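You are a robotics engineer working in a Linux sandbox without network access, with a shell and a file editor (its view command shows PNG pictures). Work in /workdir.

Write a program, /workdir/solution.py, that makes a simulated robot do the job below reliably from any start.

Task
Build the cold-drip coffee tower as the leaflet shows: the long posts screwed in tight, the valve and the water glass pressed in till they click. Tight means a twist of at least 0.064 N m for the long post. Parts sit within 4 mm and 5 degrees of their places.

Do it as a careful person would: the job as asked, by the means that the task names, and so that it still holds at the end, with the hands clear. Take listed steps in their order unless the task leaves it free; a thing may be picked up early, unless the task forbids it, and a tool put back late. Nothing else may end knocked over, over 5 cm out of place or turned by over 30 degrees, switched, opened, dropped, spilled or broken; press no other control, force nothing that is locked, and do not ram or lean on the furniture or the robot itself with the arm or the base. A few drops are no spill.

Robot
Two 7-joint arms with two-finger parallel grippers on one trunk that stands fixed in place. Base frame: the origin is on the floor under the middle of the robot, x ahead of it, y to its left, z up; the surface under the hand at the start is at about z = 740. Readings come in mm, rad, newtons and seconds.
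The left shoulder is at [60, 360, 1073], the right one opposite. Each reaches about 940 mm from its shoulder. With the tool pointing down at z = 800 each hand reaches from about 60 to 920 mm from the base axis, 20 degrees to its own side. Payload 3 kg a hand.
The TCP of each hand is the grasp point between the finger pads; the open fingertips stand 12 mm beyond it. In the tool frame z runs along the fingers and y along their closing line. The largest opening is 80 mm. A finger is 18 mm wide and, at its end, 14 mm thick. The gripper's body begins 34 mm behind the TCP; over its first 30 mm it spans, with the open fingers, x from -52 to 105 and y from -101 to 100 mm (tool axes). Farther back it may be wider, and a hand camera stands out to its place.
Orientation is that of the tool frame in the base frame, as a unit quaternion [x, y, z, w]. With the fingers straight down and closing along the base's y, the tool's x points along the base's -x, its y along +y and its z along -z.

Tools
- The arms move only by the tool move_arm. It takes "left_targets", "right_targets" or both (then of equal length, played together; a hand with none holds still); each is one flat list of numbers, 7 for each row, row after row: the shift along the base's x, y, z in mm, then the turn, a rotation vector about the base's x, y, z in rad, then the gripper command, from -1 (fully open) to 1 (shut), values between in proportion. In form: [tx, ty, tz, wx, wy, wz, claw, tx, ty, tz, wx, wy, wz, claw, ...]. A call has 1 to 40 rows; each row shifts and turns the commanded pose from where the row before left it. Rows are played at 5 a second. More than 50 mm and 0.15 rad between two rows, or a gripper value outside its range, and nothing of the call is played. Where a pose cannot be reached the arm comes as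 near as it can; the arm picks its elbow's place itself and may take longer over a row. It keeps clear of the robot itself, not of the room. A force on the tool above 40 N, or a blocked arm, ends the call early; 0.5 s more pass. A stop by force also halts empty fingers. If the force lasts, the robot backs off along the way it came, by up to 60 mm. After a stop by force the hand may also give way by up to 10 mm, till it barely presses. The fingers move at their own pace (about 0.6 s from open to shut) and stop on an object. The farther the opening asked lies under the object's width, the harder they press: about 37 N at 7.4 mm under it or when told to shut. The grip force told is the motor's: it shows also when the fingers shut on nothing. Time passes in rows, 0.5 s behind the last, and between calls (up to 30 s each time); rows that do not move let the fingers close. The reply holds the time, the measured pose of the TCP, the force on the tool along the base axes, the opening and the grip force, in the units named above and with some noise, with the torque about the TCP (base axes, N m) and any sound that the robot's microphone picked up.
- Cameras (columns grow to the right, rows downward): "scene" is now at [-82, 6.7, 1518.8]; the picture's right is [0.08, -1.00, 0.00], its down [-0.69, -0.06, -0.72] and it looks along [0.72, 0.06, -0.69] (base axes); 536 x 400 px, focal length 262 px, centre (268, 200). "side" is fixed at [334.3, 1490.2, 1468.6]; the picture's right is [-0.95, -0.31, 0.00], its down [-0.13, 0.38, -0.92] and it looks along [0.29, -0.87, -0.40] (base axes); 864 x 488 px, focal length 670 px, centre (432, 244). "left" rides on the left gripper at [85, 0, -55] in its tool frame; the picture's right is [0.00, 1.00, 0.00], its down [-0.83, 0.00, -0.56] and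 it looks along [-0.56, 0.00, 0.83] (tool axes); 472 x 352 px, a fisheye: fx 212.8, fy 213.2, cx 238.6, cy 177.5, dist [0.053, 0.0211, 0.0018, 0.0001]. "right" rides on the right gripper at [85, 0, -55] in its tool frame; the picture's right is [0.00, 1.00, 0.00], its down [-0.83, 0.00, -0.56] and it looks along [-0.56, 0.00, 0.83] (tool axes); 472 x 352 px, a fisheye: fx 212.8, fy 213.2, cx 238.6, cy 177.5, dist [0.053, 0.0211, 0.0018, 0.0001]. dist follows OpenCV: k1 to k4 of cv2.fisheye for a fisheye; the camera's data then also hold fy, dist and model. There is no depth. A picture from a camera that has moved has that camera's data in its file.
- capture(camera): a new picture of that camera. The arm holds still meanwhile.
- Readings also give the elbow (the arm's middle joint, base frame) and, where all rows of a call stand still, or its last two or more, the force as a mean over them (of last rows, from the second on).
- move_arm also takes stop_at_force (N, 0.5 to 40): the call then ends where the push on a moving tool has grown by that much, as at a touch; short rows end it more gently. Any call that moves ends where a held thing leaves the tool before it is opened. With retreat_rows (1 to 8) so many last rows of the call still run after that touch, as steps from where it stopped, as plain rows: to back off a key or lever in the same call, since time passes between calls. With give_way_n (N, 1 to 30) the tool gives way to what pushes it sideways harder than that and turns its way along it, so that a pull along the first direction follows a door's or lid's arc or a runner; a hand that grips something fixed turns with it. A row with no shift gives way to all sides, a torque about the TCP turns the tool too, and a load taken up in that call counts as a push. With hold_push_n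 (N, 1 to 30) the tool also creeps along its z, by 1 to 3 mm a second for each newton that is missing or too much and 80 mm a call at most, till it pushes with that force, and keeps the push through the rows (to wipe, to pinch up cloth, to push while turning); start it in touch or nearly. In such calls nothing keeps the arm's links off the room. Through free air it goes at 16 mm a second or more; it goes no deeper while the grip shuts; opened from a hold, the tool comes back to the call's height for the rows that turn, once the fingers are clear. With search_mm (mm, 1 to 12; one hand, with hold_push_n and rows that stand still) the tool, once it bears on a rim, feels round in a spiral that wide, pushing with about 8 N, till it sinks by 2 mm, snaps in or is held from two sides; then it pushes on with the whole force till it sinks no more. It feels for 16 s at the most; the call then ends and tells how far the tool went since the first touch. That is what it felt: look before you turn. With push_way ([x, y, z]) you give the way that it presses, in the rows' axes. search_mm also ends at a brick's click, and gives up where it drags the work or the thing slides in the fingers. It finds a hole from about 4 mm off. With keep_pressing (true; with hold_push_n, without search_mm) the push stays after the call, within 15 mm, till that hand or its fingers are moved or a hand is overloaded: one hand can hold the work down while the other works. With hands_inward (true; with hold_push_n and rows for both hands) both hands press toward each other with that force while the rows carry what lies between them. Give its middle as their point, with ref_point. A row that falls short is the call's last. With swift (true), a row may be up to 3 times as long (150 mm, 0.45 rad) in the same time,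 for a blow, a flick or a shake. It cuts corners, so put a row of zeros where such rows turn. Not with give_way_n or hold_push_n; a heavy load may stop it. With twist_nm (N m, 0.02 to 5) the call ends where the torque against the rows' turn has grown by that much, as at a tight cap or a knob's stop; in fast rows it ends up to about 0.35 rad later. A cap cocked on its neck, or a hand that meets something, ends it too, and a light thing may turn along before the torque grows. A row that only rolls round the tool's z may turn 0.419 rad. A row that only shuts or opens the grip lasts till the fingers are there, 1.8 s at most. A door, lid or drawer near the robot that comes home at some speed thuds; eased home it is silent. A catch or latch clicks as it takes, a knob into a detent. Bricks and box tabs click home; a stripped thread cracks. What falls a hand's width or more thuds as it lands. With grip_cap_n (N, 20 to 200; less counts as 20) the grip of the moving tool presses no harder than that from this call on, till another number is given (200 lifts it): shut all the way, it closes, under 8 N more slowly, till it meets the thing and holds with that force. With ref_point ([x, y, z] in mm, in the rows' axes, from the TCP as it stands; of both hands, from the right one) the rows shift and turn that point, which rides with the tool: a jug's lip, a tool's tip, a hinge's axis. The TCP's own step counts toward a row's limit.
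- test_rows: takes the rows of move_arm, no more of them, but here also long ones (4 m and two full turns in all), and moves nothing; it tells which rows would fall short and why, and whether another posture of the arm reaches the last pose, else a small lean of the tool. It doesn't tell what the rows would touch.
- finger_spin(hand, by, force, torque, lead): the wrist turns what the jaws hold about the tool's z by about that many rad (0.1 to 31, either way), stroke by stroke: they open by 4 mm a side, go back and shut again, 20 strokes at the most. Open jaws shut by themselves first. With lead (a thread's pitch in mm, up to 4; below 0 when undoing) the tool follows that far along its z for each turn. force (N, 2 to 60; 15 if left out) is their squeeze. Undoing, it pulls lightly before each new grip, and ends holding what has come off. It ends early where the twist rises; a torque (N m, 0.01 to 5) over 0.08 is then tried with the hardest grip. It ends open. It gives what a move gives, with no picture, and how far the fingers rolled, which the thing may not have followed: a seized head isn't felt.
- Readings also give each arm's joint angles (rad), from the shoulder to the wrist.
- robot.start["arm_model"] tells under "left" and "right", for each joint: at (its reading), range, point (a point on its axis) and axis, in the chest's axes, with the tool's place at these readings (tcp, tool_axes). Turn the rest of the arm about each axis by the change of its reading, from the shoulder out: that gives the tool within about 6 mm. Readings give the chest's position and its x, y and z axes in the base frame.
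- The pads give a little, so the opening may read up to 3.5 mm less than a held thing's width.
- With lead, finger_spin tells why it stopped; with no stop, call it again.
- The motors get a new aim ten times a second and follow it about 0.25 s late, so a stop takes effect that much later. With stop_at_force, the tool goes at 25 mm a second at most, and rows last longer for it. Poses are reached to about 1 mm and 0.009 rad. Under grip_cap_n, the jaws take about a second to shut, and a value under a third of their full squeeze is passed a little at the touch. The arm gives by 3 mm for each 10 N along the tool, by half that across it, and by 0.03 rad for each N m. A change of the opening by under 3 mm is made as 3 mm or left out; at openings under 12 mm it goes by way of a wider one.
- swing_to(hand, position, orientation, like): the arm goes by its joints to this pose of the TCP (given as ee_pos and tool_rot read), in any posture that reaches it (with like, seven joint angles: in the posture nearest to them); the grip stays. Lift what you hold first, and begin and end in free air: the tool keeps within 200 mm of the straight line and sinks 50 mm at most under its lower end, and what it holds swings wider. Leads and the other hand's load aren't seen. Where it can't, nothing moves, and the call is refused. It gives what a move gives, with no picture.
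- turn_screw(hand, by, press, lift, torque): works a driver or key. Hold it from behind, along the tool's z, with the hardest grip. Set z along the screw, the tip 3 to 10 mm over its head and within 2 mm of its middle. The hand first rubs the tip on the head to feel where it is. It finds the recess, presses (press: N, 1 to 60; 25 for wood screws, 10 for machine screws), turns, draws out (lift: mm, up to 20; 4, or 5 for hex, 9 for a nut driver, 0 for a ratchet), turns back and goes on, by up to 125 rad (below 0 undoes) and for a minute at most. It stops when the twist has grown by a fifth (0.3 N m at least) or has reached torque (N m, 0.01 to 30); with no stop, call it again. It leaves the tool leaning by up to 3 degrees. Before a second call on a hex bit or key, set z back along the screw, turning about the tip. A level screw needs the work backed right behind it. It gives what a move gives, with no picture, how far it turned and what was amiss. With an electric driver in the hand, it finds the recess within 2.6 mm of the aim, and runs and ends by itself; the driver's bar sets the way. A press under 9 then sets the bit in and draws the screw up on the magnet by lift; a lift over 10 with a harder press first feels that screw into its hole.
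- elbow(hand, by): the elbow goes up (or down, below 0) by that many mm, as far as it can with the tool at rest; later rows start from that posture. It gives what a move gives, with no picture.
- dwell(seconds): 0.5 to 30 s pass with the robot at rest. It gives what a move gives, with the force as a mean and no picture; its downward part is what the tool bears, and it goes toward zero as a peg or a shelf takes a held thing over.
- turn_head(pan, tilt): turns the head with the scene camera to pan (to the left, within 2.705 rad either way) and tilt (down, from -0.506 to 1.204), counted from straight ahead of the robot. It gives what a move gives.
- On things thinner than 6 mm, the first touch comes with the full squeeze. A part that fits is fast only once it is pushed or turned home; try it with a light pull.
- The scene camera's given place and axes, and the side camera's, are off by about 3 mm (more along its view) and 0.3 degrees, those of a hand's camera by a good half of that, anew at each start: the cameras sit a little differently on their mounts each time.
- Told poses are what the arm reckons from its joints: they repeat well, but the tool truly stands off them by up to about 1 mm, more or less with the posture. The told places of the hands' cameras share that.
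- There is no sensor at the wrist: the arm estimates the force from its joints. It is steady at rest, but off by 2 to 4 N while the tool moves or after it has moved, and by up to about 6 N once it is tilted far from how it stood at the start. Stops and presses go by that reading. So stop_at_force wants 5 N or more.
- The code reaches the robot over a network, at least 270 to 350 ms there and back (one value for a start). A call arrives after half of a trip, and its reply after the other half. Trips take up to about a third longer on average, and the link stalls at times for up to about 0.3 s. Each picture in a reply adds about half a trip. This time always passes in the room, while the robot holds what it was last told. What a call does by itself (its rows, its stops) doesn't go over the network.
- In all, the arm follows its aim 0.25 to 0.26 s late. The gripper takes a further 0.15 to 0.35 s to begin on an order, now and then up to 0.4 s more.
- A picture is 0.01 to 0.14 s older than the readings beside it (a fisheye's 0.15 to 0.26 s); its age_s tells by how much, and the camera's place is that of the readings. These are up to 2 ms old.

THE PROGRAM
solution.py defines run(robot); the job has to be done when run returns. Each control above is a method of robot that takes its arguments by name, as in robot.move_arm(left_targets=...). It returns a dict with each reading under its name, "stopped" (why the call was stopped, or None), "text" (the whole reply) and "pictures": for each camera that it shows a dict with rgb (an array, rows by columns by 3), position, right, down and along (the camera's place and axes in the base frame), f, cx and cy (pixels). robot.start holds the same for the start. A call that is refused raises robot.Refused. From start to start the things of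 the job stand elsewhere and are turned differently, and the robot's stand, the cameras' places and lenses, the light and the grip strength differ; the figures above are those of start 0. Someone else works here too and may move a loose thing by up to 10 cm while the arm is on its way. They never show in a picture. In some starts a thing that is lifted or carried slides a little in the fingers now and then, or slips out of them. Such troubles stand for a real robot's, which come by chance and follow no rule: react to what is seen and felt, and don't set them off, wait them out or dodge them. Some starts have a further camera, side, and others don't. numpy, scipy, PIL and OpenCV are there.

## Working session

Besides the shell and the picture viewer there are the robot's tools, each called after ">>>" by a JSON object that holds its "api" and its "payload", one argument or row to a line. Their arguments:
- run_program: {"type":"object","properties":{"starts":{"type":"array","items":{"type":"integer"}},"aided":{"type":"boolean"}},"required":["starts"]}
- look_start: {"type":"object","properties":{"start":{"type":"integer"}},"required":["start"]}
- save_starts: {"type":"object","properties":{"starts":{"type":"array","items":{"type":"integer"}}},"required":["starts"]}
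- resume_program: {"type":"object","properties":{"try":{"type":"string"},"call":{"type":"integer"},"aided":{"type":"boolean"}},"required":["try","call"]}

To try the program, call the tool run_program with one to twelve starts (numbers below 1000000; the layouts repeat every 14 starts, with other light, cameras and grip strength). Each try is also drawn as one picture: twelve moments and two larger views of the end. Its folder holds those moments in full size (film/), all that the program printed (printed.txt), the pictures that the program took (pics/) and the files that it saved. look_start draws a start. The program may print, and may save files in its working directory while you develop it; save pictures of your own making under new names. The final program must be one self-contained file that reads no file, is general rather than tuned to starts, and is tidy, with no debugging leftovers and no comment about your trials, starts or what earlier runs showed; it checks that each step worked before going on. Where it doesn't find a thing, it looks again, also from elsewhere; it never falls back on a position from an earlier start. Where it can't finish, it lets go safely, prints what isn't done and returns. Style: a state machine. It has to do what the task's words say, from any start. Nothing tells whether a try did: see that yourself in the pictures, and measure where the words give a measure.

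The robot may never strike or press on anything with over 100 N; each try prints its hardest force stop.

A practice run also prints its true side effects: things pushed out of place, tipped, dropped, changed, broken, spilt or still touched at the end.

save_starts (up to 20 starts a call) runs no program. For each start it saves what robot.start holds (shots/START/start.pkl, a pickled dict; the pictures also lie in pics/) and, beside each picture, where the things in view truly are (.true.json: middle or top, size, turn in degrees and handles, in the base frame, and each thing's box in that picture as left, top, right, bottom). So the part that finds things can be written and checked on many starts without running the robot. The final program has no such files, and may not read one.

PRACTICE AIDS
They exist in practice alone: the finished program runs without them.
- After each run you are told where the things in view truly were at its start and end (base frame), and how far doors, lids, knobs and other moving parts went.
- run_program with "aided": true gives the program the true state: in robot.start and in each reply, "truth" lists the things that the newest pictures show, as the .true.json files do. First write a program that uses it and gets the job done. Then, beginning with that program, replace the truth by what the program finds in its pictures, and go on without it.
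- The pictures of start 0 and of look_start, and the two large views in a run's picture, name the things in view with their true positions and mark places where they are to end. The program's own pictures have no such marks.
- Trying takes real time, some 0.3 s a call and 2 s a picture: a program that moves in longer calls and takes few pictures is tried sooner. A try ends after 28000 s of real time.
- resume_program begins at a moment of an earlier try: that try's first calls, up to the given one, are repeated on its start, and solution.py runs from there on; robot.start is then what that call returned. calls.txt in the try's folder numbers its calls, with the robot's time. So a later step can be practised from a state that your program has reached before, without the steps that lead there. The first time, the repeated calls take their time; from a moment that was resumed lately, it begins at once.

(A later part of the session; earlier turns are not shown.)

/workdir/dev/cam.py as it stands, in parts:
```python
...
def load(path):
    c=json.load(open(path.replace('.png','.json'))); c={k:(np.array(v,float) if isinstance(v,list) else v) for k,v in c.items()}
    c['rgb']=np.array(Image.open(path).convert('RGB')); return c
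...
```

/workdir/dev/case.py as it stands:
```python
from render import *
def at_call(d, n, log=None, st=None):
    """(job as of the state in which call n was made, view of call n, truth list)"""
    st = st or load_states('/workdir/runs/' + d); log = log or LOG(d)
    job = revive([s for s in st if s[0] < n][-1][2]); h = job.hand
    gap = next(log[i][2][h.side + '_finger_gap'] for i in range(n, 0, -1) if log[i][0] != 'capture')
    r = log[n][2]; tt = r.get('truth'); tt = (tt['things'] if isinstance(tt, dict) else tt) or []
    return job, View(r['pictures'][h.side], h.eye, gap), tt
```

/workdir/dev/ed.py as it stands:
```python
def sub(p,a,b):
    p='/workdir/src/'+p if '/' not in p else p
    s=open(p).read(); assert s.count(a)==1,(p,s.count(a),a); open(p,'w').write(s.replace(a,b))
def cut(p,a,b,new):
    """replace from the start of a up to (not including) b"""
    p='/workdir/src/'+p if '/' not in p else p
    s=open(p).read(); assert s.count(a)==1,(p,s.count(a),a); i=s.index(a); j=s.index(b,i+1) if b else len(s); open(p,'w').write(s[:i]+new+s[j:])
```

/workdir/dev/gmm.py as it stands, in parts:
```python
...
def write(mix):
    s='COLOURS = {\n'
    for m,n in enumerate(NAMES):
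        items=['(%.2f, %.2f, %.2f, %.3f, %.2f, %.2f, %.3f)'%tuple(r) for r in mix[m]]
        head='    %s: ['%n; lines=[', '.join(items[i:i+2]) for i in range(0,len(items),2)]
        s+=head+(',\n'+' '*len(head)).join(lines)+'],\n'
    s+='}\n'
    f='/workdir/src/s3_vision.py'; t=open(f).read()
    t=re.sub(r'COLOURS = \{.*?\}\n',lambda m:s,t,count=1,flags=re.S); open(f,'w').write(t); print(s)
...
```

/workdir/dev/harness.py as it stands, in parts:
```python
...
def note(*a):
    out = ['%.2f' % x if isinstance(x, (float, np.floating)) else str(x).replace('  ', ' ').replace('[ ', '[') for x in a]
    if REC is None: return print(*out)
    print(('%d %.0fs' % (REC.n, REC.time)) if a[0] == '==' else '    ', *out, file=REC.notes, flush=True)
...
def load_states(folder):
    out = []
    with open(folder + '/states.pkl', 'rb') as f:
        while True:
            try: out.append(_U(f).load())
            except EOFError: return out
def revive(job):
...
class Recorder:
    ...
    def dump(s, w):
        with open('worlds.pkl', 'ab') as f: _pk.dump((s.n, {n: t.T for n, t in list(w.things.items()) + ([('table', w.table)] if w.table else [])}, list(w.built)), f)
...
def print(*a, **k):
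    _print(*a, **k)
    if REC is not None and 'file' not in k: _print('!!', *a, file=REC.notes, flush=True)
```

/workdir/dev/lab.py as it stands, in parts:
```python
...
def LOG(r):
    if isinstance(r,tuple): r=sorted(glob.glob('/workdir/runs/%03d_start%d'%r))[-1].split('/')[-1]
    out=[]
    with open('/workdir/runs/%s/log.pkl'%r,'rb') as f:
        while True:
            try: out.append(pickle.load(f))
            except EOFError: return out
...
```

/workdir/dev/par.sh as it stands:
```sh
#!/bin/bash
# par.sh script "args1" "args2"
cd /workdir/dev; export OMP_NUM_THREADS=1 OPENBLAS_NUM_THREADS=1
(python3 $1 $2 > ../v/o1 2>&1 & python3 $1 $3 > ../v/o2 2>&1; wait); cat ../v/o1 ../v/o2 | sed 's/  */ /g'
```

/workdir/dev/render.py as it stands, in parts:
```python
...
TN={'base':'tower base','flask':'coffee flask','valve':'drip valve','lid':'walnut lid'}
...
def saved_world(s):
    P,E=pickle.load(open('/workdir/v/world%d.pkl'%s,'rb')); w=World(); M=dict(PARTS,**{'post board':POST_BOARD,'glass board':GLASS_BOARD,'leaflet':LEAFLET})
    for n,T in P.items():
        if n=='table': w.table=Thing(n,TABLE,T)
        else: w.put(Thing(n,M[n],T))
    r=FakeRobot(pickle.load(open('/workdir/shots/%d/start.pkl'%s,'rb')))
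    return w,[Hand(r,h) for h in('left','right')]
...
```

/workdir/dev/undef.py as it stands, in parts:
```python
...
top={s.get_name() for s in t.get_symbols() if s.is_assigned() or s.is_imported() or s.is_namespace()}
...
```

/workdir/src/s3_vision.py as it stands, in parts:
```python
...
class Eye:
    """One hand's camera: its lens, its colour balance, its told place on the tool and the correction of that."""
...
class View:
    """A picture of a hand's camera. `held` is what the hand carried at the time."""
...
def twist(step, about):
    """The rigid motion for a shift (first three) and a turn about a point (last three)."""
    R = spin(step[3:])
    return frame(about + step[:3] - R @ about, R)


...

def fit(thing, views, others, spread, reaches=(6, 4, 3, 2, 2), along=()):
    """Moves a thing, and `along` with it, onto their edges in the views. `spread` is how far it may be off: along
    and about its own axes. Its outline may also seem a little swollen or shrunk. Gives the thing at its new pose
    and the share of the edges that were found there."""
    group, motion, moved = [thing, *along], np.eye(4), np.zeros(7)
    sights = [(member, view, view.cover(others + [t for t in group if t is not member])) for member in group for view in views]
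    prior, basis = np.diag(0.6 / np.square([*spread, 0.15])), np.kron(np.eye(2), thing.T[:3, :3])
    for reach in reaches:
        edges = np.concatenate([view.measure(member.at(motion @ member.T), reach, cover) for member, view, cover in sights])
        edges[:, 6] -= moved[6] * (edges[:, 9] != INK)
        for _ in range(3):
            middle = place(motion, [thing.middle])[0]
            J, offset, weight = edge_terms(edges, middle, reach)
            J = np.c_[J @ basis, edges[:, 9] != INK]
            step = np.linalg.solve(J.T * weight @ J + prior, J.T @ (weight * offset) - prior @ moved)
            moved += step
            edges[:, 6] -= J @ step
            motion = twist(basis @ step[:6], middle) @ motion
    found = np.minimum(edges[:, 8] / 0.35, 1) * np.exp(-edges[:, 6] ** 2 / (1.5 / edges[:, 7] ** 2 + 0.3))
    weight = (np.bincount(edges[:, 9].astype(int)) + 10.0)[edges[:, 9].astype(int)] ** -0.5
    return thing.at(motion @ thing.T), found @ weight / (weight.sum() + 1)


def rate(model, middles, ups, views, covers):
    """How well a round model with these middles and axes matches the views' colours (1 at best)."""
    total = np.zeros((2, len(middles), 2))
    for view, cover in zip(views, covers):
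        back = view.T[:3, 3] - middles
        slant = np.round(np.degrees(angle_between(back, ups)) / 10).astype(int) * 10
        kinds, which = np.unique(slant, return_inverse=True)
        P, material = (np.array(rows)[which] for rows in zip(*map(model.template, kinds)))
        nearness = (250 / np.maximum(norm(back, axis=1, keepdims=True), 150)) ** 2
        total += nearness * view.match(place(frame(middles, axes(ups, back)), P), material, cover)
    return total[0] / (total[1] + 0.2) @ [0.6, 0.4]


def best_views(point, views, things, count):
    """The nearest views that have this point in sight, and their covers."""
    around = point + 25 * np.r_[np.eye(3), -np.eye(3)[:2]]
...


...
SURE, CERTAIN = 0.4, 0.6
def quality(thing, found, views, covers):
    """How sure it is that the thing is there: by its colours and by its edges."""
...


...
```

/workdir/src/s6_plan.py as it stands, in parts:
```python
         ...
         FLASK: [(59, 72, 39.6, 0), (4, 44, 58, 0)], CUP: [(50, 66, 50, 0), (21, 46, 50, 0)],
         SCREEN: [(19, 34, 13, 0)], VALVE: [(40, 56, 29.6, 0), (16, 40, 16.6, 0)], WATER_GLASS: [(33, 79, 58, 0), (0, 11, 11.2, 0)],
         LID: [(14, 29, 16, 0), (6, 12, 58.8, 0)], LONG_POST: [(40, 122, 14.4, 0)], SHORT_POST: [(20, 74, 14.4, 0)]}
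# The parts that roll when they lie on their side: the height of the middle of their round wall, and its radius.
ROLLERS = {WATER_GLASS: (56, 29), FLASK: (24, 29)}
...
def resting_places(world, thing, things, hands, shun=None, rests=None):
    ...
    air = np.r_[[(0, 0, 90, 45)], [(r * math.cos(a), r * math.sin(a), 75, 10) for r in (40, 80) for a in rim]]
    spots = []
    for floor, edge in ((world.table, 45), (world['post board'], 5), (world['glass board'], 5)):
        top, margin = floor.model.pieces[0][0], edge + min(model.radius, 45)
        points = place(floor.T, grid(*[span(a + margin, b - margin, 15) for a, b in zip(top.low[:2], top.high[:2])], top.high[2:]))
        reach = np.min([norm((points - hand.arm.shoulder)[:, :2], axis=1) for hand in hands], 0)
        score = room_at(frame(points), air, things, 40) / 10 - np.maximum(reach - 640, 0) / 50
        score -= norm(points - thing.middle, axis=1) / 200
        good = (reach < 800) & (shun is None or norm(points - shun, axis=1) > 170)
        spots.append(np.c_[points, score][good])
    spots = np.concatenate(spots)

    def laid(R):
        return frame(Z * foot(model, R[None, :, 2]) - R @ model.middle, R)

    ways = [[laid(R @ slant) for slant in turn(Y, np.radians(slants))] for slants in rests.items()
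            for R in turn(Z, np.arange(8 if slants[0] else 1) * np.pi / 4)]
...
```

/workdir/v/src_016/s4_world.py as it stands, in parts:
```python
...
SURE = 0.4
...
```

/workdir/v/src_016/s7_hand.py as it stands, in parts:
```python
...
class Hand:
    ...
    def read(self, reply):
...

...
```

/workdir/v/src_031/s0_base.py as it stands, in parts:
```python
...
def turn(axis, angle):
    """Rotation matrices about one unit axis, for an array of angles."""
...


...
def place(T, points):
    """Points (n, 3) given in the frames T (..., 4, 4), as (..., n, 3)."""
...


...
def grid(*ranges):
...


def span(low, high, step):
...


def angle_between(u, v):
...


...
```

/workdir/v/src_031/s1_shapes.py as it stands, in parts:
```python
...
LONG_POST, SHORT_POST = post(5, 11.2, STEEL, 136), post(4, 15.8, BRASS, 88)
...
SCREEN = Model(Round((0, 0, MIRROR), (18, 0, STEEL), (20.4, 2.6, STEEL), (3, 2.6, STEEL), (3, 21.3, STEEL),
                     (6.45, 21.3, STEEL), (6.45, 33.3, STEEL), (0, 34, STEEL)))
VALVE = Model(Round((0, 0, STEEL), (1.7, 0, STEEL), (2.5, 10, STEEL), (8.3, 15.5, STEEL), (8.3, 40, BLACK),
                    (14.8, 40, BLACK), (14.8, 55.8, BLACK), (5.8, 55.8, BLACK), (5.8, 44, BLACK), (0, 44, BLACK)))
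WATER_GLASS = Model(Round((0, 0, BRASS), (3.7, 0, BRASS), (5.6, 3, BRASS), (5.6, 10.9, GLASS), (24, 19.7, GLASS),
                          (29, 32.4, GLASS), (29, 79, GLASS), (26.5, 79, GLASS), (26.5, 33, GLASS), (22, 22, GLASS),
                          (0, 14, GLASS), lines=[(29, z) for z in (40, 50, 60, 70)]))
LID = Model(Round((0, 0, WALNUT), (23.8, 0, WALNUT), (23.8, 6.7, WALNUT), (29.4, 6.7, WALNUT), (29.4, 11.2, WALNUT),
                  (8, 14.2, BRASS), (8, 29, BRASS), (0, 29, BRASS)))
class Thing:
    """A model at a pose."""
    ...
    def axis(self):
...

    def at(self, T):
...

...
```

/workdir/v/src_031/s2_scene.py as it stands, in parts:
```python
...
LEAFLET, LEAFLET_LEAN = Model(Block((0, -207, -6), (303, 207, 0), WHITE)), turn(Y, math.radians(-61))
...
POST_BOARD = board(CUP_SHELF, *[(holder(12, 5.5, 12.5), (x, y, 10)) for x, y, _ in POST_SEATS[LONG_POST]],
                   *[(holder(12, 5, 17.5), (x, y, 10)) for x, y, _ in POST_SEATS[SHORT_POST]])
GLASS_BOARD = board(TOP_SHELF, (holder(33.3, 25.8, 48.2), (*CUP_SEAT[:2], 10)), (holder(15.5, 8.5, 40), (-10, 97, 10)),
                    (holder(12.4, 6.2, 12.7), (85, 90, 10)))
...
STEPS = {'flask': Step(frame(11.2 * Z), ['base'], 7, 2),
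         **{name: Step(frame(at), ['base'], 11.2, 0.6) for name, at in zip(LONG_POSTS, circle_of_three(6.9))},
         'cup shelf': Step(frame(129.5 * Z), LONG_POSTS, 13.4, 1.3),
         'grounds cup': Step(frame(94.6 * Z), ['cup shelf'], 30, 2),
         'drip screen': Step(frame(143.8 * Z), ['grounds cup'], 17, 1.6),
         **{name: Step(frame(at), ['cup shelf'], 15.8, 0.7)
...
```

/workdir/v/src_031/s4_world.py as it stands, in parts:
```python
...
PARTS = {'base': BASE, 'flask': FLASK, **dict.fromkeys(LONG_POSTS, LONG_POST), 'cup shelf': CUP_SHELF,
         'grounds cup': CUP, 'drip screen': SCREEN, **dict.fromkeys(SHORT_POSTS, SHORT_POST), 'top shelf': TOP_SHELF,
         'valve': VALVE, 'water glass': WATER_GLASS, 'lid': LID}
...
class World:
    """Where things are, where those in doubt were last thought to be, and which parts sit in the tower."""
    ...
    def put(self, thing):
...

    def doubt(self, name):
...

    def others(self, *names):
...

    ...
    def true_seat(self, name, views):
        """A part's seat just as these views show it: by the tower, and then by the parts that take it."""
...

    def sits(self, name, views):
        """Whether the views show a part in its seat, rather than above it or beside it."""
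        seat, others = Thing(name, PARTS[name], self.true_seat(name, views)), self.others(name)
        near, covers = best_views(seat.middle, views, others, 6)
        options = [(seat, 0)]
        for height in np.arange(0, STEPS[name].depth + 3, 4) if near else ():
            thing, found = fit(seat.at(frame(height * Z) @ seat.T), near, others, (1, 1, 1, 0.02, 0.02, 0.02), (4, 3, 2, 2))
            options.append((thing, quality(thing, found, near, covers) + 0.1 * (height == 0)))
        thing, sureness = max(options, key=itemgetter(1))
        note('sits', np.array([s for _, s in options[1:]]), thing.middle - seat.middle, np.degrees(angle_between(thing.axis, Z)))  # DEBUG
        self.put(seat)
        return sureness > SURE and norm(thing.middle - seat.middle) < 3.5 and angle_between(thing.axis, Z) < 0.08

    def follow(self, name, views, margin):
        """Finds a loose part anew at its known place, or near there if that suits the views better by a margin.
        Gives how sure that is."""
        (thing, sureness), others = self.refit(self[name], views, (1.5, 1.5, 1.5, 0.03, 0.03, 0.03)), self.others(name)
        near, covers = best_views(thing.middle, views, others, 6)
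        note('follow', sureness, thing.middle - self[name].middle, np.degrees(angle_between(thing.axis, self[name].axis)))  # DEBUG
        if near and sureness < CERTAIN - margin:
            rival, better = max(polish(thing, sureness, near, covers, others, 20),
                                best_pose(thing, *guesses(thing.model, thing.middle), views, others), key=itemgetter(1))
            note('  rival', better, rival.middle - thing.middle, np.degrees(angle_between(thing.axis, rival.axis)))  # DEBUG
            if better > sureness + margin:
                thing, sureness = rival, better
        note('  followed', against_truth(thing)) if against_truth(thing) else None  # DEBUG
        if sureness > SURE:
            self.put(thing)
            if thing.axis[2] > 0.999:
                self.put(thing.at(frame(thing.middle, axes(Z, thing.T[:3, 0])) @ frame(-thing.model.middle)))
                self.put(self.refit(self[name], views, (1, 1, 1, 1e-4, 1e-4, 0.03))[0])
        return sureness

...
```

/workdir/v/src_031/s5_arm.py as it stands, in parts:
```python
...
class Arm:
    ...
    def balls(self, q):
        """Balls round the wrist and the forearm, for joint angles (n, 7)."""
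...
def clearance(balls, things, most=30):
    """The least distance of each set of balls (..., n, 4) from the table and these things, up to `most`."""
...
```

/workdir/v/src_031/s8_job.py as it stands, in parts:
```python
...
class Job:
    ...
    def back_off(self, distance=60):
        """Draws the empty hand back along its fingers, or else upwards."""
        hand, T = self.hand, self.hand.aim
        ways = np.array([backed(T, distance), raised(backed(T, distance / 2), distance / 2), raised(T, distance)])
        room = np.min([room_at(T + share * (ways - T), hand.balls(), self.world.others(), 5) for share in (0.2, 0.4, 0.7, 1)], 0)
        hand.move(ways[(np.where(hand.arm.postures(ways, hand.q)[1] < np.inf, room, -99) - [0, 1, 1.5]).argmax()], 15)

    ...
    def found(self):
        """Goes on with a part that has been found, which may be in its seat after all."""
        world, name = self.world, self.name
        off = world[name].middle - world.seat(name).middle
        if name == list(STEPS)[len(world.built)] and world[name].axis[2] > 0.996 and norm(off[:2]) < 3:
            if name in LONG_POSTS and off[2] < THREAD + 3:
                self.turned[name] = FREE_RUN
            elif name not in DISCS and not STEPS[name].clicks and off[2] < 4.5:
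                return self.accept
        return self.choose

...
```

View /workdir/v/a.png

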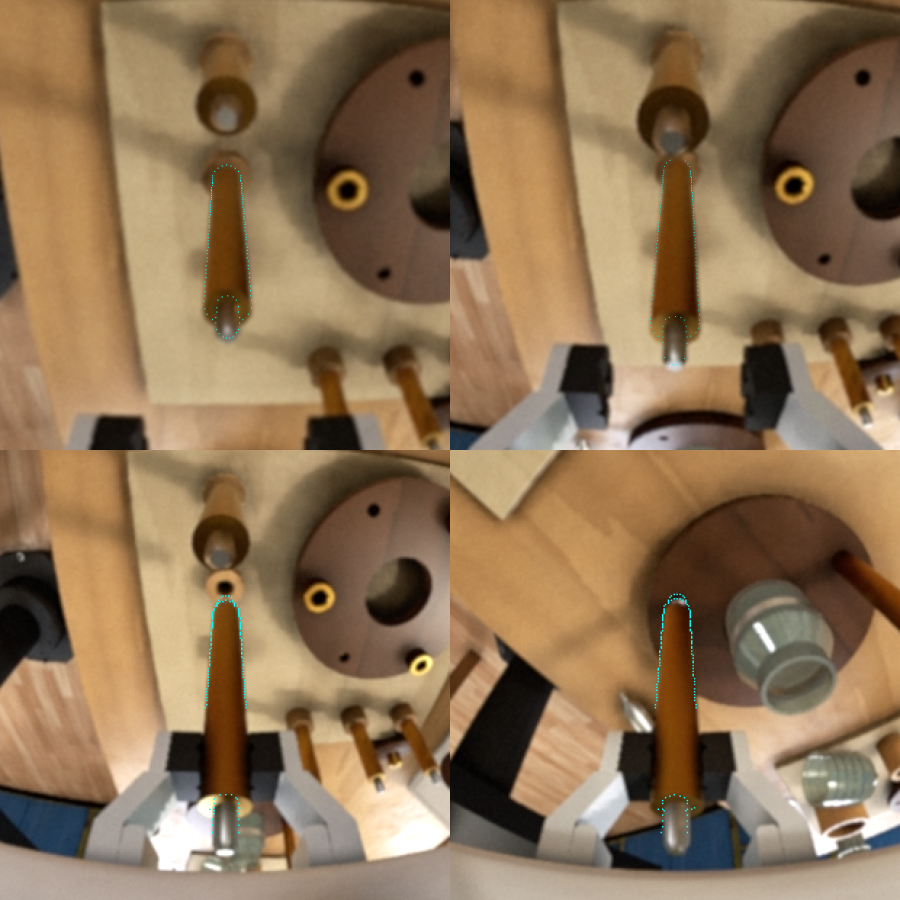

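```bash
cd /workdir && cat > dev/mkgr.py <<'EOF'
"""collects the grasp views into v/gr_K.pkl"""
from case import *
for part in (0,1):
  out=[]
  for d in sorted(glob.glob('/workdir/runs/0[23]*'))[part::2]:
    d=d.split('/')[-1]
    if int(d[:3]) not in (27,28,33): continue
    st=load_states('/workdir/runs/'+d); log=LOG(d)
    for k,(c,state,job) in enumerate(st[:-1]):
        if state!='grasp' or st[k+1][1]!='lift': continue
        h=job.hold.hand; caps=[i for i in range(c+1,st[k+1][0]) if log[i][0]=='capture'][:2]
        r=log[caps[1]][2]; tt=r.get('truth'); tt=(tt['things'] if isinstance(tt,dict) else tt) or []
        m=job.world[job.name].middle
        cand=[t for t in tt if t['name']==TN.get(job.name,job.name.rstrip(' 123'))]
        if not cand: continue
        out.append(dict(run=d,call=c,name=job.name,pics=[log[i][2]['pictures'][h.side] for i in caps],gap=log[caps[0]-1][2][h.side+'_finger_gap'],eye=h.eye.__dict__,built=list(job.world.built),things=[(t.name,t.T) for t in job.world.others()],truth=min(cand,key=lambda t:norm(m-t['centre']))))
    del log
  pickle.dump(out,open('/workdir/v/gr_%d.pkl'%part,'wb')); print(len(out))
EOF
./py mkgr.py; cat > dev/gr.py <<'EOF'
from render import *
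import lab, types, inspect
lab.note=lambda *a:None
MM=dict(PARTS,**{'post board':POST_BOARD,'glass board':GLASS_BOARD,'leaflet':LEAFLET})
src=open('/workdir/src/s3_vision.py').read(); src=src[src.index('def fit(thing'):src.index('def rate(')]
exec(src.replace('*spread, 0.15]','*spread, SWELL]'),lab.__dict__)
R=[]
for c in pickle.load(open('/workdir/v/gr_%s.pkl'%sys.argv[1],'rb')):
    e=Eye.__new__(Eye); e.__dict__.update(c['eye']); revive(types.SimpleNamespace(hands=[types.SimpleNamespace(eye=e)]))
    V=[View(p,e,c['gap']) for p in c['pics']]; res={}
    for swell in (0,0.15,0.3,0.6):
        lab.SWELL=swell; w=World(); w.built=c['built']
        for n,T in c['things']: w.put(Thing(n,MM[n],T))
        if swell:
            for k in (1,2): w.follow(c['name'],V[:k],1)
        t=w[c['name']]; res[swell]=np.r_[(c['truth']['centre']-t.middle)@V[1].tool[:3,:3],c['truth']['tilt']-np.degrees(angle_between(t.axis,Z))]
    R.append((c['run'],c['name'].rstrip(' 123'),res))
pickle.dump(R,open('/workdir/v/grr_%s.pkl'%sys.argv[1],'wb'))
EOF
time dev/par.sh gr.py 0 1; cat > dev/gr2.py <<'EOF'
import pickle, numpy as np
np.set_printoptions(suppress=True,precision=2,linewidth=200)
R=sum((pickle.load(open('/workdir/v/grr_%d.pkl'%k,'rb')) for k in (0,1)),[])
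for name in sorted({r[1] for r in R}):
    for s in R[0][2]:
        E=np.array([r[2][s] for r in R if r[1]==name]); n=np.linalg.norm(E[:,:3],axis=1)
        print('%-12s'%name,'%-5s'%str(s),len(E),'mean',E.mean(0),'sd',E.std(0),'p90 %.1f max %.1f'%(np.percentile(n,90),n.max()))
EOF
./py gr2.py
```

```text
228
224
cup shelf    0     33 mean [ 0.41  0.15 -0.12 -0.01] sd [0.92 0.48 0.07 0.05] p90 1.9 max 2.5
cup shelf    0.15  33 mean [ 0.29 -0.16  0.13 -0.  ] sd [0.81 0.43 0.29 0.  ] p90 1.6 max 2.1
cup shelf    0.3   33 mean [ 0.28 -0.16  0.16 -0.  ] sd [0.81 0.43 0.28 0.  ] p90 1.6 max 2.1
cup shelf    0.6   33 mean [ 0.27 -0.16  0.16 -0.  ] sd [0.81 0.43 0.28 0.  ] p90 1.6 max 2.1
drip screen  0     31 mean [-0.33  0.21  0.56  0.23] sd [0.51 0.64 0.51 1.09] p90 1.8 max 2.4
drip screen  0.15  31 mean [-0.67  0.06  1.54  0.25] sd [0.58 0.68 0.73 0.8 ] p90 2.8 max 3.8
drip screen  0.3   31 mean [-0.46  0.06  1.21  0.22] sd [0.57 0.69 0.7  0.76] p90 2.8 max 3.0
drip screen  0.6   31 mean [-0.28  0.07  0.92  0.2 ] sd [0.59 0.69 0.73 0.73] p90 2.4 max 3.0
flask        0     31 mean [ 0.03  0.09  1.43 -0.2 ] sd [0.58 0.58 0.53 0.27] p90 2.2 max 2.9
flask        0.15  31 mean [ 0.05 -0.09  1.38  0.02] sd [0.59 0.59 0.39 0.34] p90 2.1 max 2.7
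flask        0.3   31 mean [ 0.05 -0.09  1.37  0.02] sd [0.59 0.59 0.4  0.34] p90 2.1 max 2.7
flask        0.6   31 mean [ 0.05 -0.09  1.37  0.02] sd [0.59 0.59 0.41 0.33] p90 2.1 max 2.7
grounds cup  0     31 mean [ 0.03 -0.1   1.32 -0.44] sd [0.49 0.57 0.31 0.5 ] p90 1.9 max 2.2
grounds cup  0.15  31 mean [-0.35 -0.24  1.68 -0.06] sd [0.73 0.57 0.34 0.17] p90 2.4 max 2.7
grounds cup  0.3   31 mean [-0.4  -0.24  1.78 -0.04] sd [0.8  0.57 0.38 0.15] p90 2.7 max 3.4
grounds cup  0.6   31 mean [-0.43 -0.24  1.84 -0.03] sd [0.85 0.57 0.45 0.12] p90 2.9 max 3.9
lid          0     30 mean [ 0.21  0.08  0.68 -0.33] sd [0.61 0.53 0.53 0.58] p90 1.8 max 1.9
lid          0.15  30 mean [ 0.28 -0.22  1.1   0.18] sd [0.78 0.53 0.7  0.81] p90 2.2 max 2.5
lid          0.3   30 mean [ 0.16 -0.23  1.36  0.22] sd [0.78 0.52 0.67 0.84] p90 2.3 max 2.8
lid          0.6   30 mean [ 0.09 -0.23  1.57  0.34] sd [0.79 0.52 0.65 0.7 ] p90 2.5 max 3.1
long post    0     94 mean [ 0.1  -0.05  0.97 -0.18] sd [0.6  0.54 0.2  0.11] p90 1.7 max 2.0
long post    0.15  94 mean [ 0.42 -0.2   1.28 -0.  ] sd [0.91 0.55 0.6  0.  ] p90 2.4 max 3.5
long post    0.3   94 mean [ 0.2 -0.2  1.5 -0. ] sd [0.74 0.55 0.39 0.  ] p90 2.2 max 3.0
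long post    0.6   94 mean [ 0.11 -0.2   1.61 -0.  ] sd [0.7  0.55 0.33 0.  ] p90 2.3 max 2.9
short post   0     91 mean [ 0.1   0.03  1.04 -0.38] sd [0.7  0.7  0.31 0.23] p90 1.9 max 2.8
short post   0.15  91 mean [ 0.75 -0.17  1.09 -0.  ] sd [0.88 0.67 0.54 0.  ] p90 2.3 max 3.2
short post   0.3   91 mean [ 0.66 -0.17  1.2  -0.  ] sd [0.84 0.66 0.49 0.  ] p90 2.3 max 3.3
short post   0.6   91 mean [ 0.59 -0.17  1.29 -0.  ] sd [0.85 0.66 0.51 0.  ] p90 2.3 max 3.3
top shelf    0     29 mean [ 0.05  0.25  0.05 -0.  ] sd [0.71 0.74 0.15 0.  ] p90 1.6 max 2.0
top shelf    0.15  29 mean [ 0.1   0.05 -0.17 -0.  ] sd [0.59 0.69 0.31 0.  ] p90 1.3 max 2.0
top shelf    0.3   29 mean [ 0.12  0.06 -0.2  -0.  ] sd [0.59 0.69 0.33 0.  ] p90 1.3 max 2.0
top shelf    0.6   29 mean [ 0.12  0.06 -0.21 -0.  ] sd [0.59 0.69 0.33 0.  ] p90 1.3 max 2.0
valve        0     43 mean [-0.26 -0.05  0.5  -1.11] sd [0.53 0.61 0.49 0.96] p90 1.5 max 1.8
valve        0.15  43 mean [ 0.   -0.1   0.5  -1.09] sd [0.93 0.61 0.62 0.53] p90 1.9 max 2.3
valve        0.3   43 mean [-0.01 -0.09  0.52 -1.08] sd [0.89 0.62 0.58 0.55] p90 2.0 max 2.1
valve        0.6   43 mean [-0.04 -0.09  0.56 -1.08] sd [0.86 0.62 0.6  0.56] p90 1.9 max 2.4
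water glass  0     39 mean [-0.28  0.31  0.74  0.29] sd [1.04 0.97 0.62 0.34] p90 2.6 max 3.6
water glass  0.15  39 mean [-0.3  -0.26  1.52  0.38] sd [0.89 0.53 0.5  0.32] p90 2.4 max 2.7
water glass  0.3   39 mean [-0.3  -0.26  1.51  0.38] sd [0.89 0.52 0.51 0.32] p90 2.4 max 2.6
water glass  0.6   39 mean [-0.3  -0.26  1.51  0.39] sd [0.89 0.52 0.52 0.32] p90 2.4 max 2.5
real	2m12.908s
user	4m15.187s
sys	0m4.320s
```

```bash
cd /workdir && ./py - <<'EOF'
from ed import *
sub('/workdir/dev/gr.py',"R=[]\n","""R=[]
_fit=lab.fit
def fit2(thing,views,others,spread,*a,**k): return _fit(thing,views,others,np.array(spread)*([lab.K]*3+[lab.K if spread[3]>1e-3 else 1]*2+[1]),*a,**k)
lab.fit=fit2
""")
sub('/workdir/dev/gr.py',"for swell in (0,0.15,0.3,0.6):\n        lab.SWELL=swell;","for swell in ((.15,1),(.15,.4),(.3,.4),(.3,.2)):\n        lab.SWELL,lab.K=swell;")
EOF
time dev/par.sh gr.py 0 1; ./py gr2.py | sed 's/  */ /g'
```

```text
cup shelf (0.15, 1) 33 mean [ 0.29 -0.16 0.13 -0. ] sd [0.81 0.43 0.29 0. ] p90 1.6 max 2.1
cup shelf (0.15, 0.4) 33 mean [ 0.29 -0.16 0.14 -0. ] sd [0.81 0.43 0.28 0. ] p90 1.6 max 2.1
cup shelf (0.3, 0.4) 33 mean [ 0.27 -0.16 0.16 -0. ] sd [0.81 0.43 0.28 0. ] p90 1.6 max 2.1
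cup shelf (0.3, 0.2) 33 mean [ 0.28 -0.16 0.17 -0. ] sd [0.82 0.43 0.27 0. ] p90 1.6 max 2.1
drip screen (0.15, 1) 31 mean [-0.67 0.06 1.54 0.25] sd [0.58 0.68 0.73 0.8 ] p90 2.8 max 3.8
drip screen (0.15, 0.4) 31 mean [-0.32 0.07 0.99 0.46] sd [0.51 0.69 0.47 0.81] p90 1.9 max 2.7
drip screen (0.3, 0.4) 31 mean [-0.2 0.08 0.83 0.43] sd [0.51 0.69 0.49 0.77] p90 1.8 max 2.5
drip screen (0.3, 0.2) 31 mean [-0.14 0.11 0.71 0.53] sd [0.51 0.67 0.49 0.87] p90 1.8 max 2.4
flask (0.15, 1) 31 mean [ 0.05 -0.09 1.38 0.02] sd [0.59 0.59 0.39 0.34] p90 2.1 max 2.7
flask (0.15, 0.4) 31 mean [ 0.04 -0.09 1.4 0.02] sd [0.59 0.59 0.37 0.32] p90 2.1 max 2.6
flask (0.3, 0.4) 31 mean [ 0.04 -0.09 1.4 0.01] sd [0.59 0.59 0.38 0.32] p90 2.1 max 2.6
flask (0.3, 0.2) 31 mean [ 0.04 -0.09 1.43 0. ] sd [0.6 0.57 0.4 0.27] p90 2.1 max 2.5
grounds cup (0.15, 1) 31 mean [-0.35 -0.24 1.68 -0.06] sd [0.73 0.57 0.34 0.17] p90 2.4 max 2.7
grounds cup (0.15, 0.4) 31 mean [-0.28 -0.24 1.57 -0.09] sd [0.69 0.57 0.33 0.22] p90 2.3 max 2.6
grounds cup (0.3, 0.4) 31 mean [-0.29 -0.24 1.6 -0.09] sd [0.69 0.57 0.36 0.22] p90 2.3 max 2.7
grounds cup (0.3, 0.2) 31 mean [-0.18 -0.24 1.41 -0.18] sd [0.65 0.56 0.36 0.43] p90 2.1 max 2.3
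lid (0.15, 1) 30 mean [ 0.28 -0.22 1.1 0.18] sd [0.78 0.53 0.7 0.81] p90 2.2 max 2.5
lid (0.15, 0.4) 30 mean [ 0.39 -0.17 1.01 0.08] sd [0.64 0.5 0.57 0.41] p90 1.9 max 2.2
lid (0.3, 0.4) 30 mean [ 0.37 -0.21 1.05 0.1 ] sd [0.63 0.52 0.56 0.39] p90 2.0 max 2.2
lid (0.3, 0.2) 30 mean [ 0.39 -0.15 0.88 0.03] sd [0.58 0.5 0.55 0.42] p90 1.9 max 2.1
long post (0.15, 1) 94 mean [ 0.42 -0.2 1.28 -0. ] sd [0.91 0.55 0.6 0. ] p90 2.4 max 3.5
long post (0.15, 0.4) 94 mean [ 0.37 -0.2 1.22 -0. ] sd [0.64 0.55 0.22 0. ] p90 2.0 max 2.6
long post (0.3, 0.4) 94 mean [ 0.33 -0.19 1.28 -0. ] sd [0.63 0.55 0.22 0. ] p90 2.0 max 2.6
long post (0.3, 0.2) 94 mean [ 0.29 -0.19 1.16 -0. ] sd [0.6 0.55 0.22 0. ] p90 1.9 max 2.4
short post (0.15, 1) 91 mean [ 0.75 -0.17 1.09 -0. ] sd [0.88 0.67 0.54 0. ] p90 2.3 max 3.2
short post (0.15, 0.4) 91 mean [ 0.61 -0.16 1.25 -0. ] sd [0.76 0.67 0.34 0. ] p90 2.2 max 3.1
short post (0.3, 0.4) 91 mean [ 0.58 -0.17 1.29 -0. ] sd [0.76 0.67 0.34 0. ] p90 2.2 max 3.1
short post (0.3, 0.2) 91 mean [ 0.44 -0.16 1.26 -0. ] sd [0.7 0.67 0.33 0. ] p90 2.1 max 3.0
top shelf (0.15, 1) 29 mean [ 0.1 0.05 -0.17 -0. ] sd [0.59 0.69 0.31 0. ] p90 1.3 max 2.0
top shelf (0.15, 0.4) 29 mean [ 0.1 0.05 -0.15 -0. ] sd [0.59 0.69 0.29 0. ] p90 1.3 max 2.0
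top shelf (0.3, 0.4) 29 mean [ 0.11 0.05 -0.18 -0. ] sd [0.59 0.69 0.31 0. ] p90 1.3 max 2.0
top shelf (0.3, 0.2) 29 mean [ 0.1 0.06 -0.12 -0. ] sd [0.59 0.69 0.27 0. ] p90 1.3 max 2.0
valve (0.15, 1) 43 mean [ 0. -0.1 0.5 -1.09] sd [0.93 0.61 0.62 0.53] p90 1.9 max 2.3
valve (0.15, 0.4) 43 mean [-0.08 -0.09 0.62 -1.12] sd [0.69 0.62 0.5 0.75] p90 1.6 max 2.1
valve (0.3, 0.4) 43 mean [-0.08 -0.09 0.6 -1.14] sd [0.69 0.62 0.5 0.76] p90 1.6 max 2.1
valve (0.3, 0.2) 43 mean [-0.15 -0.12 0.57 -1.12] sd [0.56 0.61 0.47 0.91] p90 1.5 max 1.7
water glass (0.15, 1) 39 mean [-0.3 -0.26 1.52 0.38] sd [0.89 0.53 0.5 0.32] p90 2.4 max 2.7
water glass (0.15, 0.4) 39 mean [-0.24 -0.26 1.42 0.36] sd [0.91 0.53 0.46 0.3 ] p90 2.3 max 2.6
water glass (0.3, 0.4) 39 mean [-0.21 -0.26 1.39 0.38] sd [0.91 0.52 0.47 0.3 ] p90 2.3 max 2.5
water glass (0.3, 0.2) 39 mean [-0.09 -0.06 1.17 0.3 ] sd [0.95 0.79 0.48 0.35] p90 2.4 max 2.9
real	2m32.884s
user	4m55.145s
sys	0m4.229s
```

```bash
cd /workdir && ./py - <<'EOF'
from ed import *
f='/workdir/src/s4_world.py'
cut(f,"    def sits(self, name, views):","        thing, sureness = max(options, key=itemgetter(1))\n        note('sits'",'''    def sits(self, name, views):
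        """Whether the views show a part in its seat, rather than above it or cocked on the rim of a shallow one.
        The screen, which is only seen through the cup, gets more of the benefit of the doubt."""
        seat, others, depth = Thing(name, PARTS[name], self.true_seat(name, views)), self.others(name), STEPS[name].depth
        near, covers = best_views(seat.middle, views, others, 6)
        faults = [np.r_[height * Z, 0, 0, 0] for height in np.arange(0, depth + 3, 4)]
        if depth < 15:
            faults += [np.r_[2.5 * way + 3.2 * Z, 0.14 * np.cross(way, Z)] for way in turn(Z, np.arange(8) * np.pi / 4) @ X]
        options, benefit = [(seat, 0)], 0.1 if seat.model is SCREEN else 0.04
        for fault in faults if near else ():
            start = seat.at(twist(fault, seat.middle) @ seat.T)
            thing, found = fit(start, near, others, (1, 1, 1, 0.02, 0.02, 0.02), (4, 3, 2, 2))
            options.append((thing, quality(thing, found, near, covers) + benefit * (not fault.any())))
''')
sub(f,"(1.5, 1.5, 1.5, 0.03, 0.03, 0.03)), self.others(name)","(0.5, 0.5, 0.5, 0.012, 0.012, 0.03)), self.others(name)")
sub(f,"(1, 1, 1, 1e-4, 1e-4, 0.03))[0])","(0.4, 0.4, 0.4, 1e-4, 1e-4, 0.03))[0])")
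sub('/workdir/src/s8_job.py',"world[name].axis[2] > 0.996 and","world[name].axis[2] > 0.998 and")
EOF
sed -n '/def sits/,/def follow/p' src/s4_world.py; ./rs.sh 033_start81 543
```

```text
    def sits(self, name, views):
        """Whether the views show a part in its seat, rather than above it or cocked on the rim of a shallow one.
        The screen, which is only seen through the cup, gets more of the benefit of the doubt."""
        seat, others, depth = Thing(name, PARTS[name], self.true_seat(name, views)), self.others(name), STEPS[name].depth
        near, covers = best_views(seat.middle, views, others, 6)
        faults = [np.r_[height * Z, 0, 0, 0] for height in np.arange(0, depth + 3, 4)]
        if depth < 15:
            faults += [np.r_[2.5 * way + 3.2 * Z, 0.14 * np.cross(way, Z)] for way in turn(Z, np.arange(8) * np.pi / 4) @ X]
        options, benefit = [(seat, 0)], 0.1 if seat.model is SCREEN else 0.04
        for fault in faults if near else ():
            start = seat.at(twist(fault, seat.middle) @ seat.T)
            thing, found = fit(start, near, others, (1, 1, 1, 0.02, 0.02, 0.02), (4, 3, 2, 2))
            options.append((thing, quality(thing, found, near, covers) + benefit * (not fault.any())))
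        thing, sureness = max(options, key=itemgetter(1))
        note('sits', np.array([s for _, s in options[1:]]), thing.middle - seat.middle, np.degrees(angle_between(thing.axis, Z)))  # DEBUG
        self.put(seat)
        return sureness > SURE and norm(thing.middle - seat.middle) < 3.5 and angle_between(thing.axis, Z) < 0.08

    def follow(self, name, views, margin):
2367 solution.py
```

>>> {"api": "resume_program", "payload": {
  "try": "runs/033_start81",
  "call": 543,
  "aided": true
}}

```text
start 81: the program ran to its end; ended at 1308 s after 40 calls; force stops 0; side effects: none; picture: runs/034_start81/film.png
truly, at the start (base frame, mm): tower base middle [734.0, -13.0, 749.0], turned -74.0 degrees; cup shelf middle [805.0, 375.0, 773.0], turned -88.0 degrees; top shelf middle [820.0, -343.0, 774.0], turned -76.0 degrees; short post middle [757.0, 235.0, 795.0], turned -88.0 degrees; short post middle [812.0, 237.0, 795.0], turned -88.0 degrees; short post middle [867.0, 238.0, 795.0], turned -88.0 degrees; coffee flask middle [591.0, -180.0, 779.0], turned -112.0 degrees; grounds cup middle [676.0, -410.0, 783.0], turned -87.0 degrees; drip screen middle [680.0, -492.0, 757.0], turned 166.0 degrees; walnut lid middle [720.0, 166.0, 759.0], turned 101.0 degrees; long post middle [683.0, 428.0, 819.0], turned -88.0 degrees; long post middle [685.0, 368.0, 819.0], turned -88.0 degrees; long post middle [687.0, 308.0, 819.0], turned -88.0 degrees; drip valve middle [707.0, -120.0, 751.0], turned -57.0 degrees; water glass middle [862.0, -202.0, 778.0], turned -36.0 degrees; glassware board middle [755.0, -311.0, 769.0], turned -76.0 degrees
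truly, at the end (base frame, mm): tower base middle [704.0, -1.0, 749.0], turned -76.0 degrees; cup shelf middle [705.0, -1.0, 881.0], turned -76.0 degrees; top shelf middle [706.0, -2.0, 962.0], turned 44.0 degrees; short post middle [722.0, 58.0, 919.0], turned -106.0 degrees; short post middle [645.0, -16.0, 919.0], turned -94.0 degrees; short post middle [748.0, -46.0, 919.0], turned -122.0 degrees; coffee flask middle [702.0, -1.0, 787.0], turned -77.0 degrees; grounds cup middle [704.0, -1.0, 867.0], turned -80.0 degrees; drip screen middle [705.0, -2.0, 901.0], turned -138.0 degrees; walnut lid middle [706.0, -3.0, 1066.0], turned 73.0 degrees; long post middle [687.0, -61.0, 815.0], turned -118.0 degrees; long post middle [661.0, 43.0, 815.0], turned -121.0 degrees; long post middle [764.0, 14.0, 815.0], turned -2.0 degrees; drip valve middle [706.0, -2.0, 962.0], turned -180.0 degrees; water glass middle [706.0, -2.0, 1019.0], turned 178.0 degrees
lid: it is not in its seat
The tower is built.
```

```bash
cd /workdir; cut -c1-170 runs/034_start81/notes.txt | grep -v '^ *\[[0-9]*\] '
```

```text
543 1233s == check lid
     tower 0.68 0 [1.08 -1.04 -0.26] [0.13 0.14 -0.22] 
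     sits [0.5 0.38 0.38 0.38 0.36 0.57 0.61 0.44 0.32 0.33 0.4 ] [-0.94 1.25 4.26] 9.00
     tower 0.69 0 [-0.88 -0.55 0.13] [0.03 0.35 -0.36] 
     sits [0.37 0.45 0.43 0.35 0.41 0.53 0.56 0.45 0.37 0.37 0.34] [-1.73 2.08 4.51] 8.40
!! lid: it is not in its seat
552 1247s == recover lid
552 1247s == choose lid
552 1247s == search lid
     found [[(0.6, 'lid', [705, 0, 1071]), (0.55, 'lid', [705, 0, 1071]), (0.49, 'lid', [703, 1, 1071])]]
     TRUTH lid [0.2 0.3 -1.6] 9 base [-1. 1. -0.] 0
560 1258s == found lid
560 1258s == choose lid
     plan lid r c0.6 tilt8 phi-0 h24 seat
560 1258s == grasp lid
     follow 0.69 [0.2 -0.19 -0.16] 0.17
     follow 0.65 [-0.05 -0.13 0.24] 0.04
     gap -1.20 [0.31 0.91 0.05]
570 1283s == lift lid
572 1285s == carry lid
     setting r c0.4 tilt0 phi-0 h24
573 1289s == insert lid
     tower 0.68 0 [1.11 0.53 -0.05] [0.13 -0.05 0.46] 
     tower 0.70 0 [0.14 -0.22 -0.07] [0.09 -0.07 -0.54] 
     peck [0. 0.] 0.00 -> [-0.05 -0.19 1.39] True
579 1299s == press lid
581 1302s == check lid
     tower 0.68 0 [-0.03 0.19 0.07] [0.11 -0.05 0.32] 
     sits [0.65 0.64 0.35 0.45 0.42 0.41 0.39 0.48 0.47 0.55 0.52] [-0.15 -0.35 0.37] 0.26
582 1302s == accept lid
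     TRUTH lid [-0.2 -1.5 0.1] 0 base [-2.2 0.5 -0. ] 0
582 1302s == choose lid
582 1302s == finish lid
583 1308s == report lid
!! The tower is built.
```

```bash
cd /workdir; ./py - <<'EOF'
from ed import *
f='/workdir/src/s6_plan.py'
sub(f,'''         SCREEN: [(19, 34, 13, 0)], VALVE: [(40, 56, 29.6, 0), (16, 40, 16.6, 0)], WATER_GLASS: [(33, 79, 58, 0), (0, 11, 11.2, 0)],
         LID: [(14, 29, 16, 0), (6, 12, 58.8, 0)], LONG_POST: [(40, 122, 14.4, 0)], SHORT_POST: [(20, 74, 14.4, 0)]}''','''         SCREEN: [(19, 34, 13, 0)], VALVE: [(40, 56, 29.6, 0), (16, 40, 16.6, 0)],
         WATER_GLASS: [(33, 79, 58, 0), (0, 11, 11.2, 0)], LID: [(14, 29, 16, 0), (6, 12, 58.8, 0)],
         LONG_POST: [(40, 122, 14.4, 0)], SHORT_POST: [(20, 74, 14.4, 0)]}''')
sub(f,'''        good = (reach < 800) & (shun is None or norm(points - shun, axis=1) > 170)''','''        good = (reach < 800) & (shun is None or norm(points - shun, axis=1) > 170)''')
EOF
awk 'length>128 && !/# DEBUG$/ {print FILENAME": "FNR": "length": "$0}' src/*.py; free -m; ./mk.sh
```

```text
src/s4_world.py: 158: 130:         for batch, enough in ((slice(0), CERTAIN + 0.05), (slice(len(names) + 1), SURE + 0.12), (slice(len(names) + 1, None), 0)):
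src/s6_plan.py: 139: 131:         points = place(floor.T, grid(*[span(a + margin, b - margin, 15) for a, b in zip(top.low[:2], top.high[:2])], top.high[2:]))
src/s6_plan.py: 203: 129:     cost = np.maximum(far - 780, 0) + 0.3 * norm(shifts, axis=1) + np.where(room < min(clearance(rim, things), 6) - 1, np.inf, 0)
src/s8_job.py: 80: 129:         room = np.min([room_at(T + share * (ways - T), hand.balls(), self.world.others(), 5) for share in (0.2, 0.4, 0.7, 1)], 0)
               total        used        free      shared  buff/cache   available
Mem:            3984         326        3700          13         164        3658
Swap:              0           0           0
2367 solution.py
```

```bash
cd /workdir && ./py - <<'EOF'
from ed import *
sub('/workdir/src/s4_world.py','''        for batch, enough in ((slice(0), CERTAIN + 0.05), (slice(len(names) + 1), SURE + 0.12), (slice(len(names) + 1, None), 0)):
''','''        first = len(names) + 1
        for batch, enough in ((slice(0), CERTAIN + 0.05), (slice(first), SURE + 0.12), (slice(first, None), 0)):
''')
f='/workdir/src/s6_plan.py'
sub(f,'''        points = place(floor.T, grid(*[span(a + margin, b - margin, 15) for a, b in zip(top.low[:2], top.high[:2])], top.high[2:]))
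''','''        ticks = [span(a + margin, b - margin, 15) for a, b in zip(top.low[:2], top.high[:2])]
        points = place(floor.T, grid(*ticks, top.high[2:]))
''')
sub(f,'''    cost = np.maximum(far - 780, 0) + 0.3 * norm(shifts, axis=1) + np.where(room < min(clearance(rim, things), 6) - 1, np.inf, 0)
''','''    cost = np.maximum(far - 780, 0) + 0.3 * norm(shifts, axis=1)
    cost[room < min(clearance(rim, things), 6) - 1] = np.inf
''')
sub('/workdir/src/s8_job.py','''        hand, T = self.hand, self.hand.aim
''','''        hand, T, things = self.hand, self.hand.aim, self.world.others()
''')
sub('/workdir/src/s8_job.py','''hand.balls(), self.world.others(), 5) for share in (0.2, 0.4, 0.7, 1)], 0)''','''hand.balls(), things, 5) for share in (0.2, 0.4, 0.7, 1)], 0)''')
EOF
./mk.sh; cp -r src v/src_035; python3 dev/undef.py 2>&1 | tail -5
```

```text
2370 solution.py
unused persistent_id
unused _tb
unused persistent_load
unused _tm
attrs? set()
```

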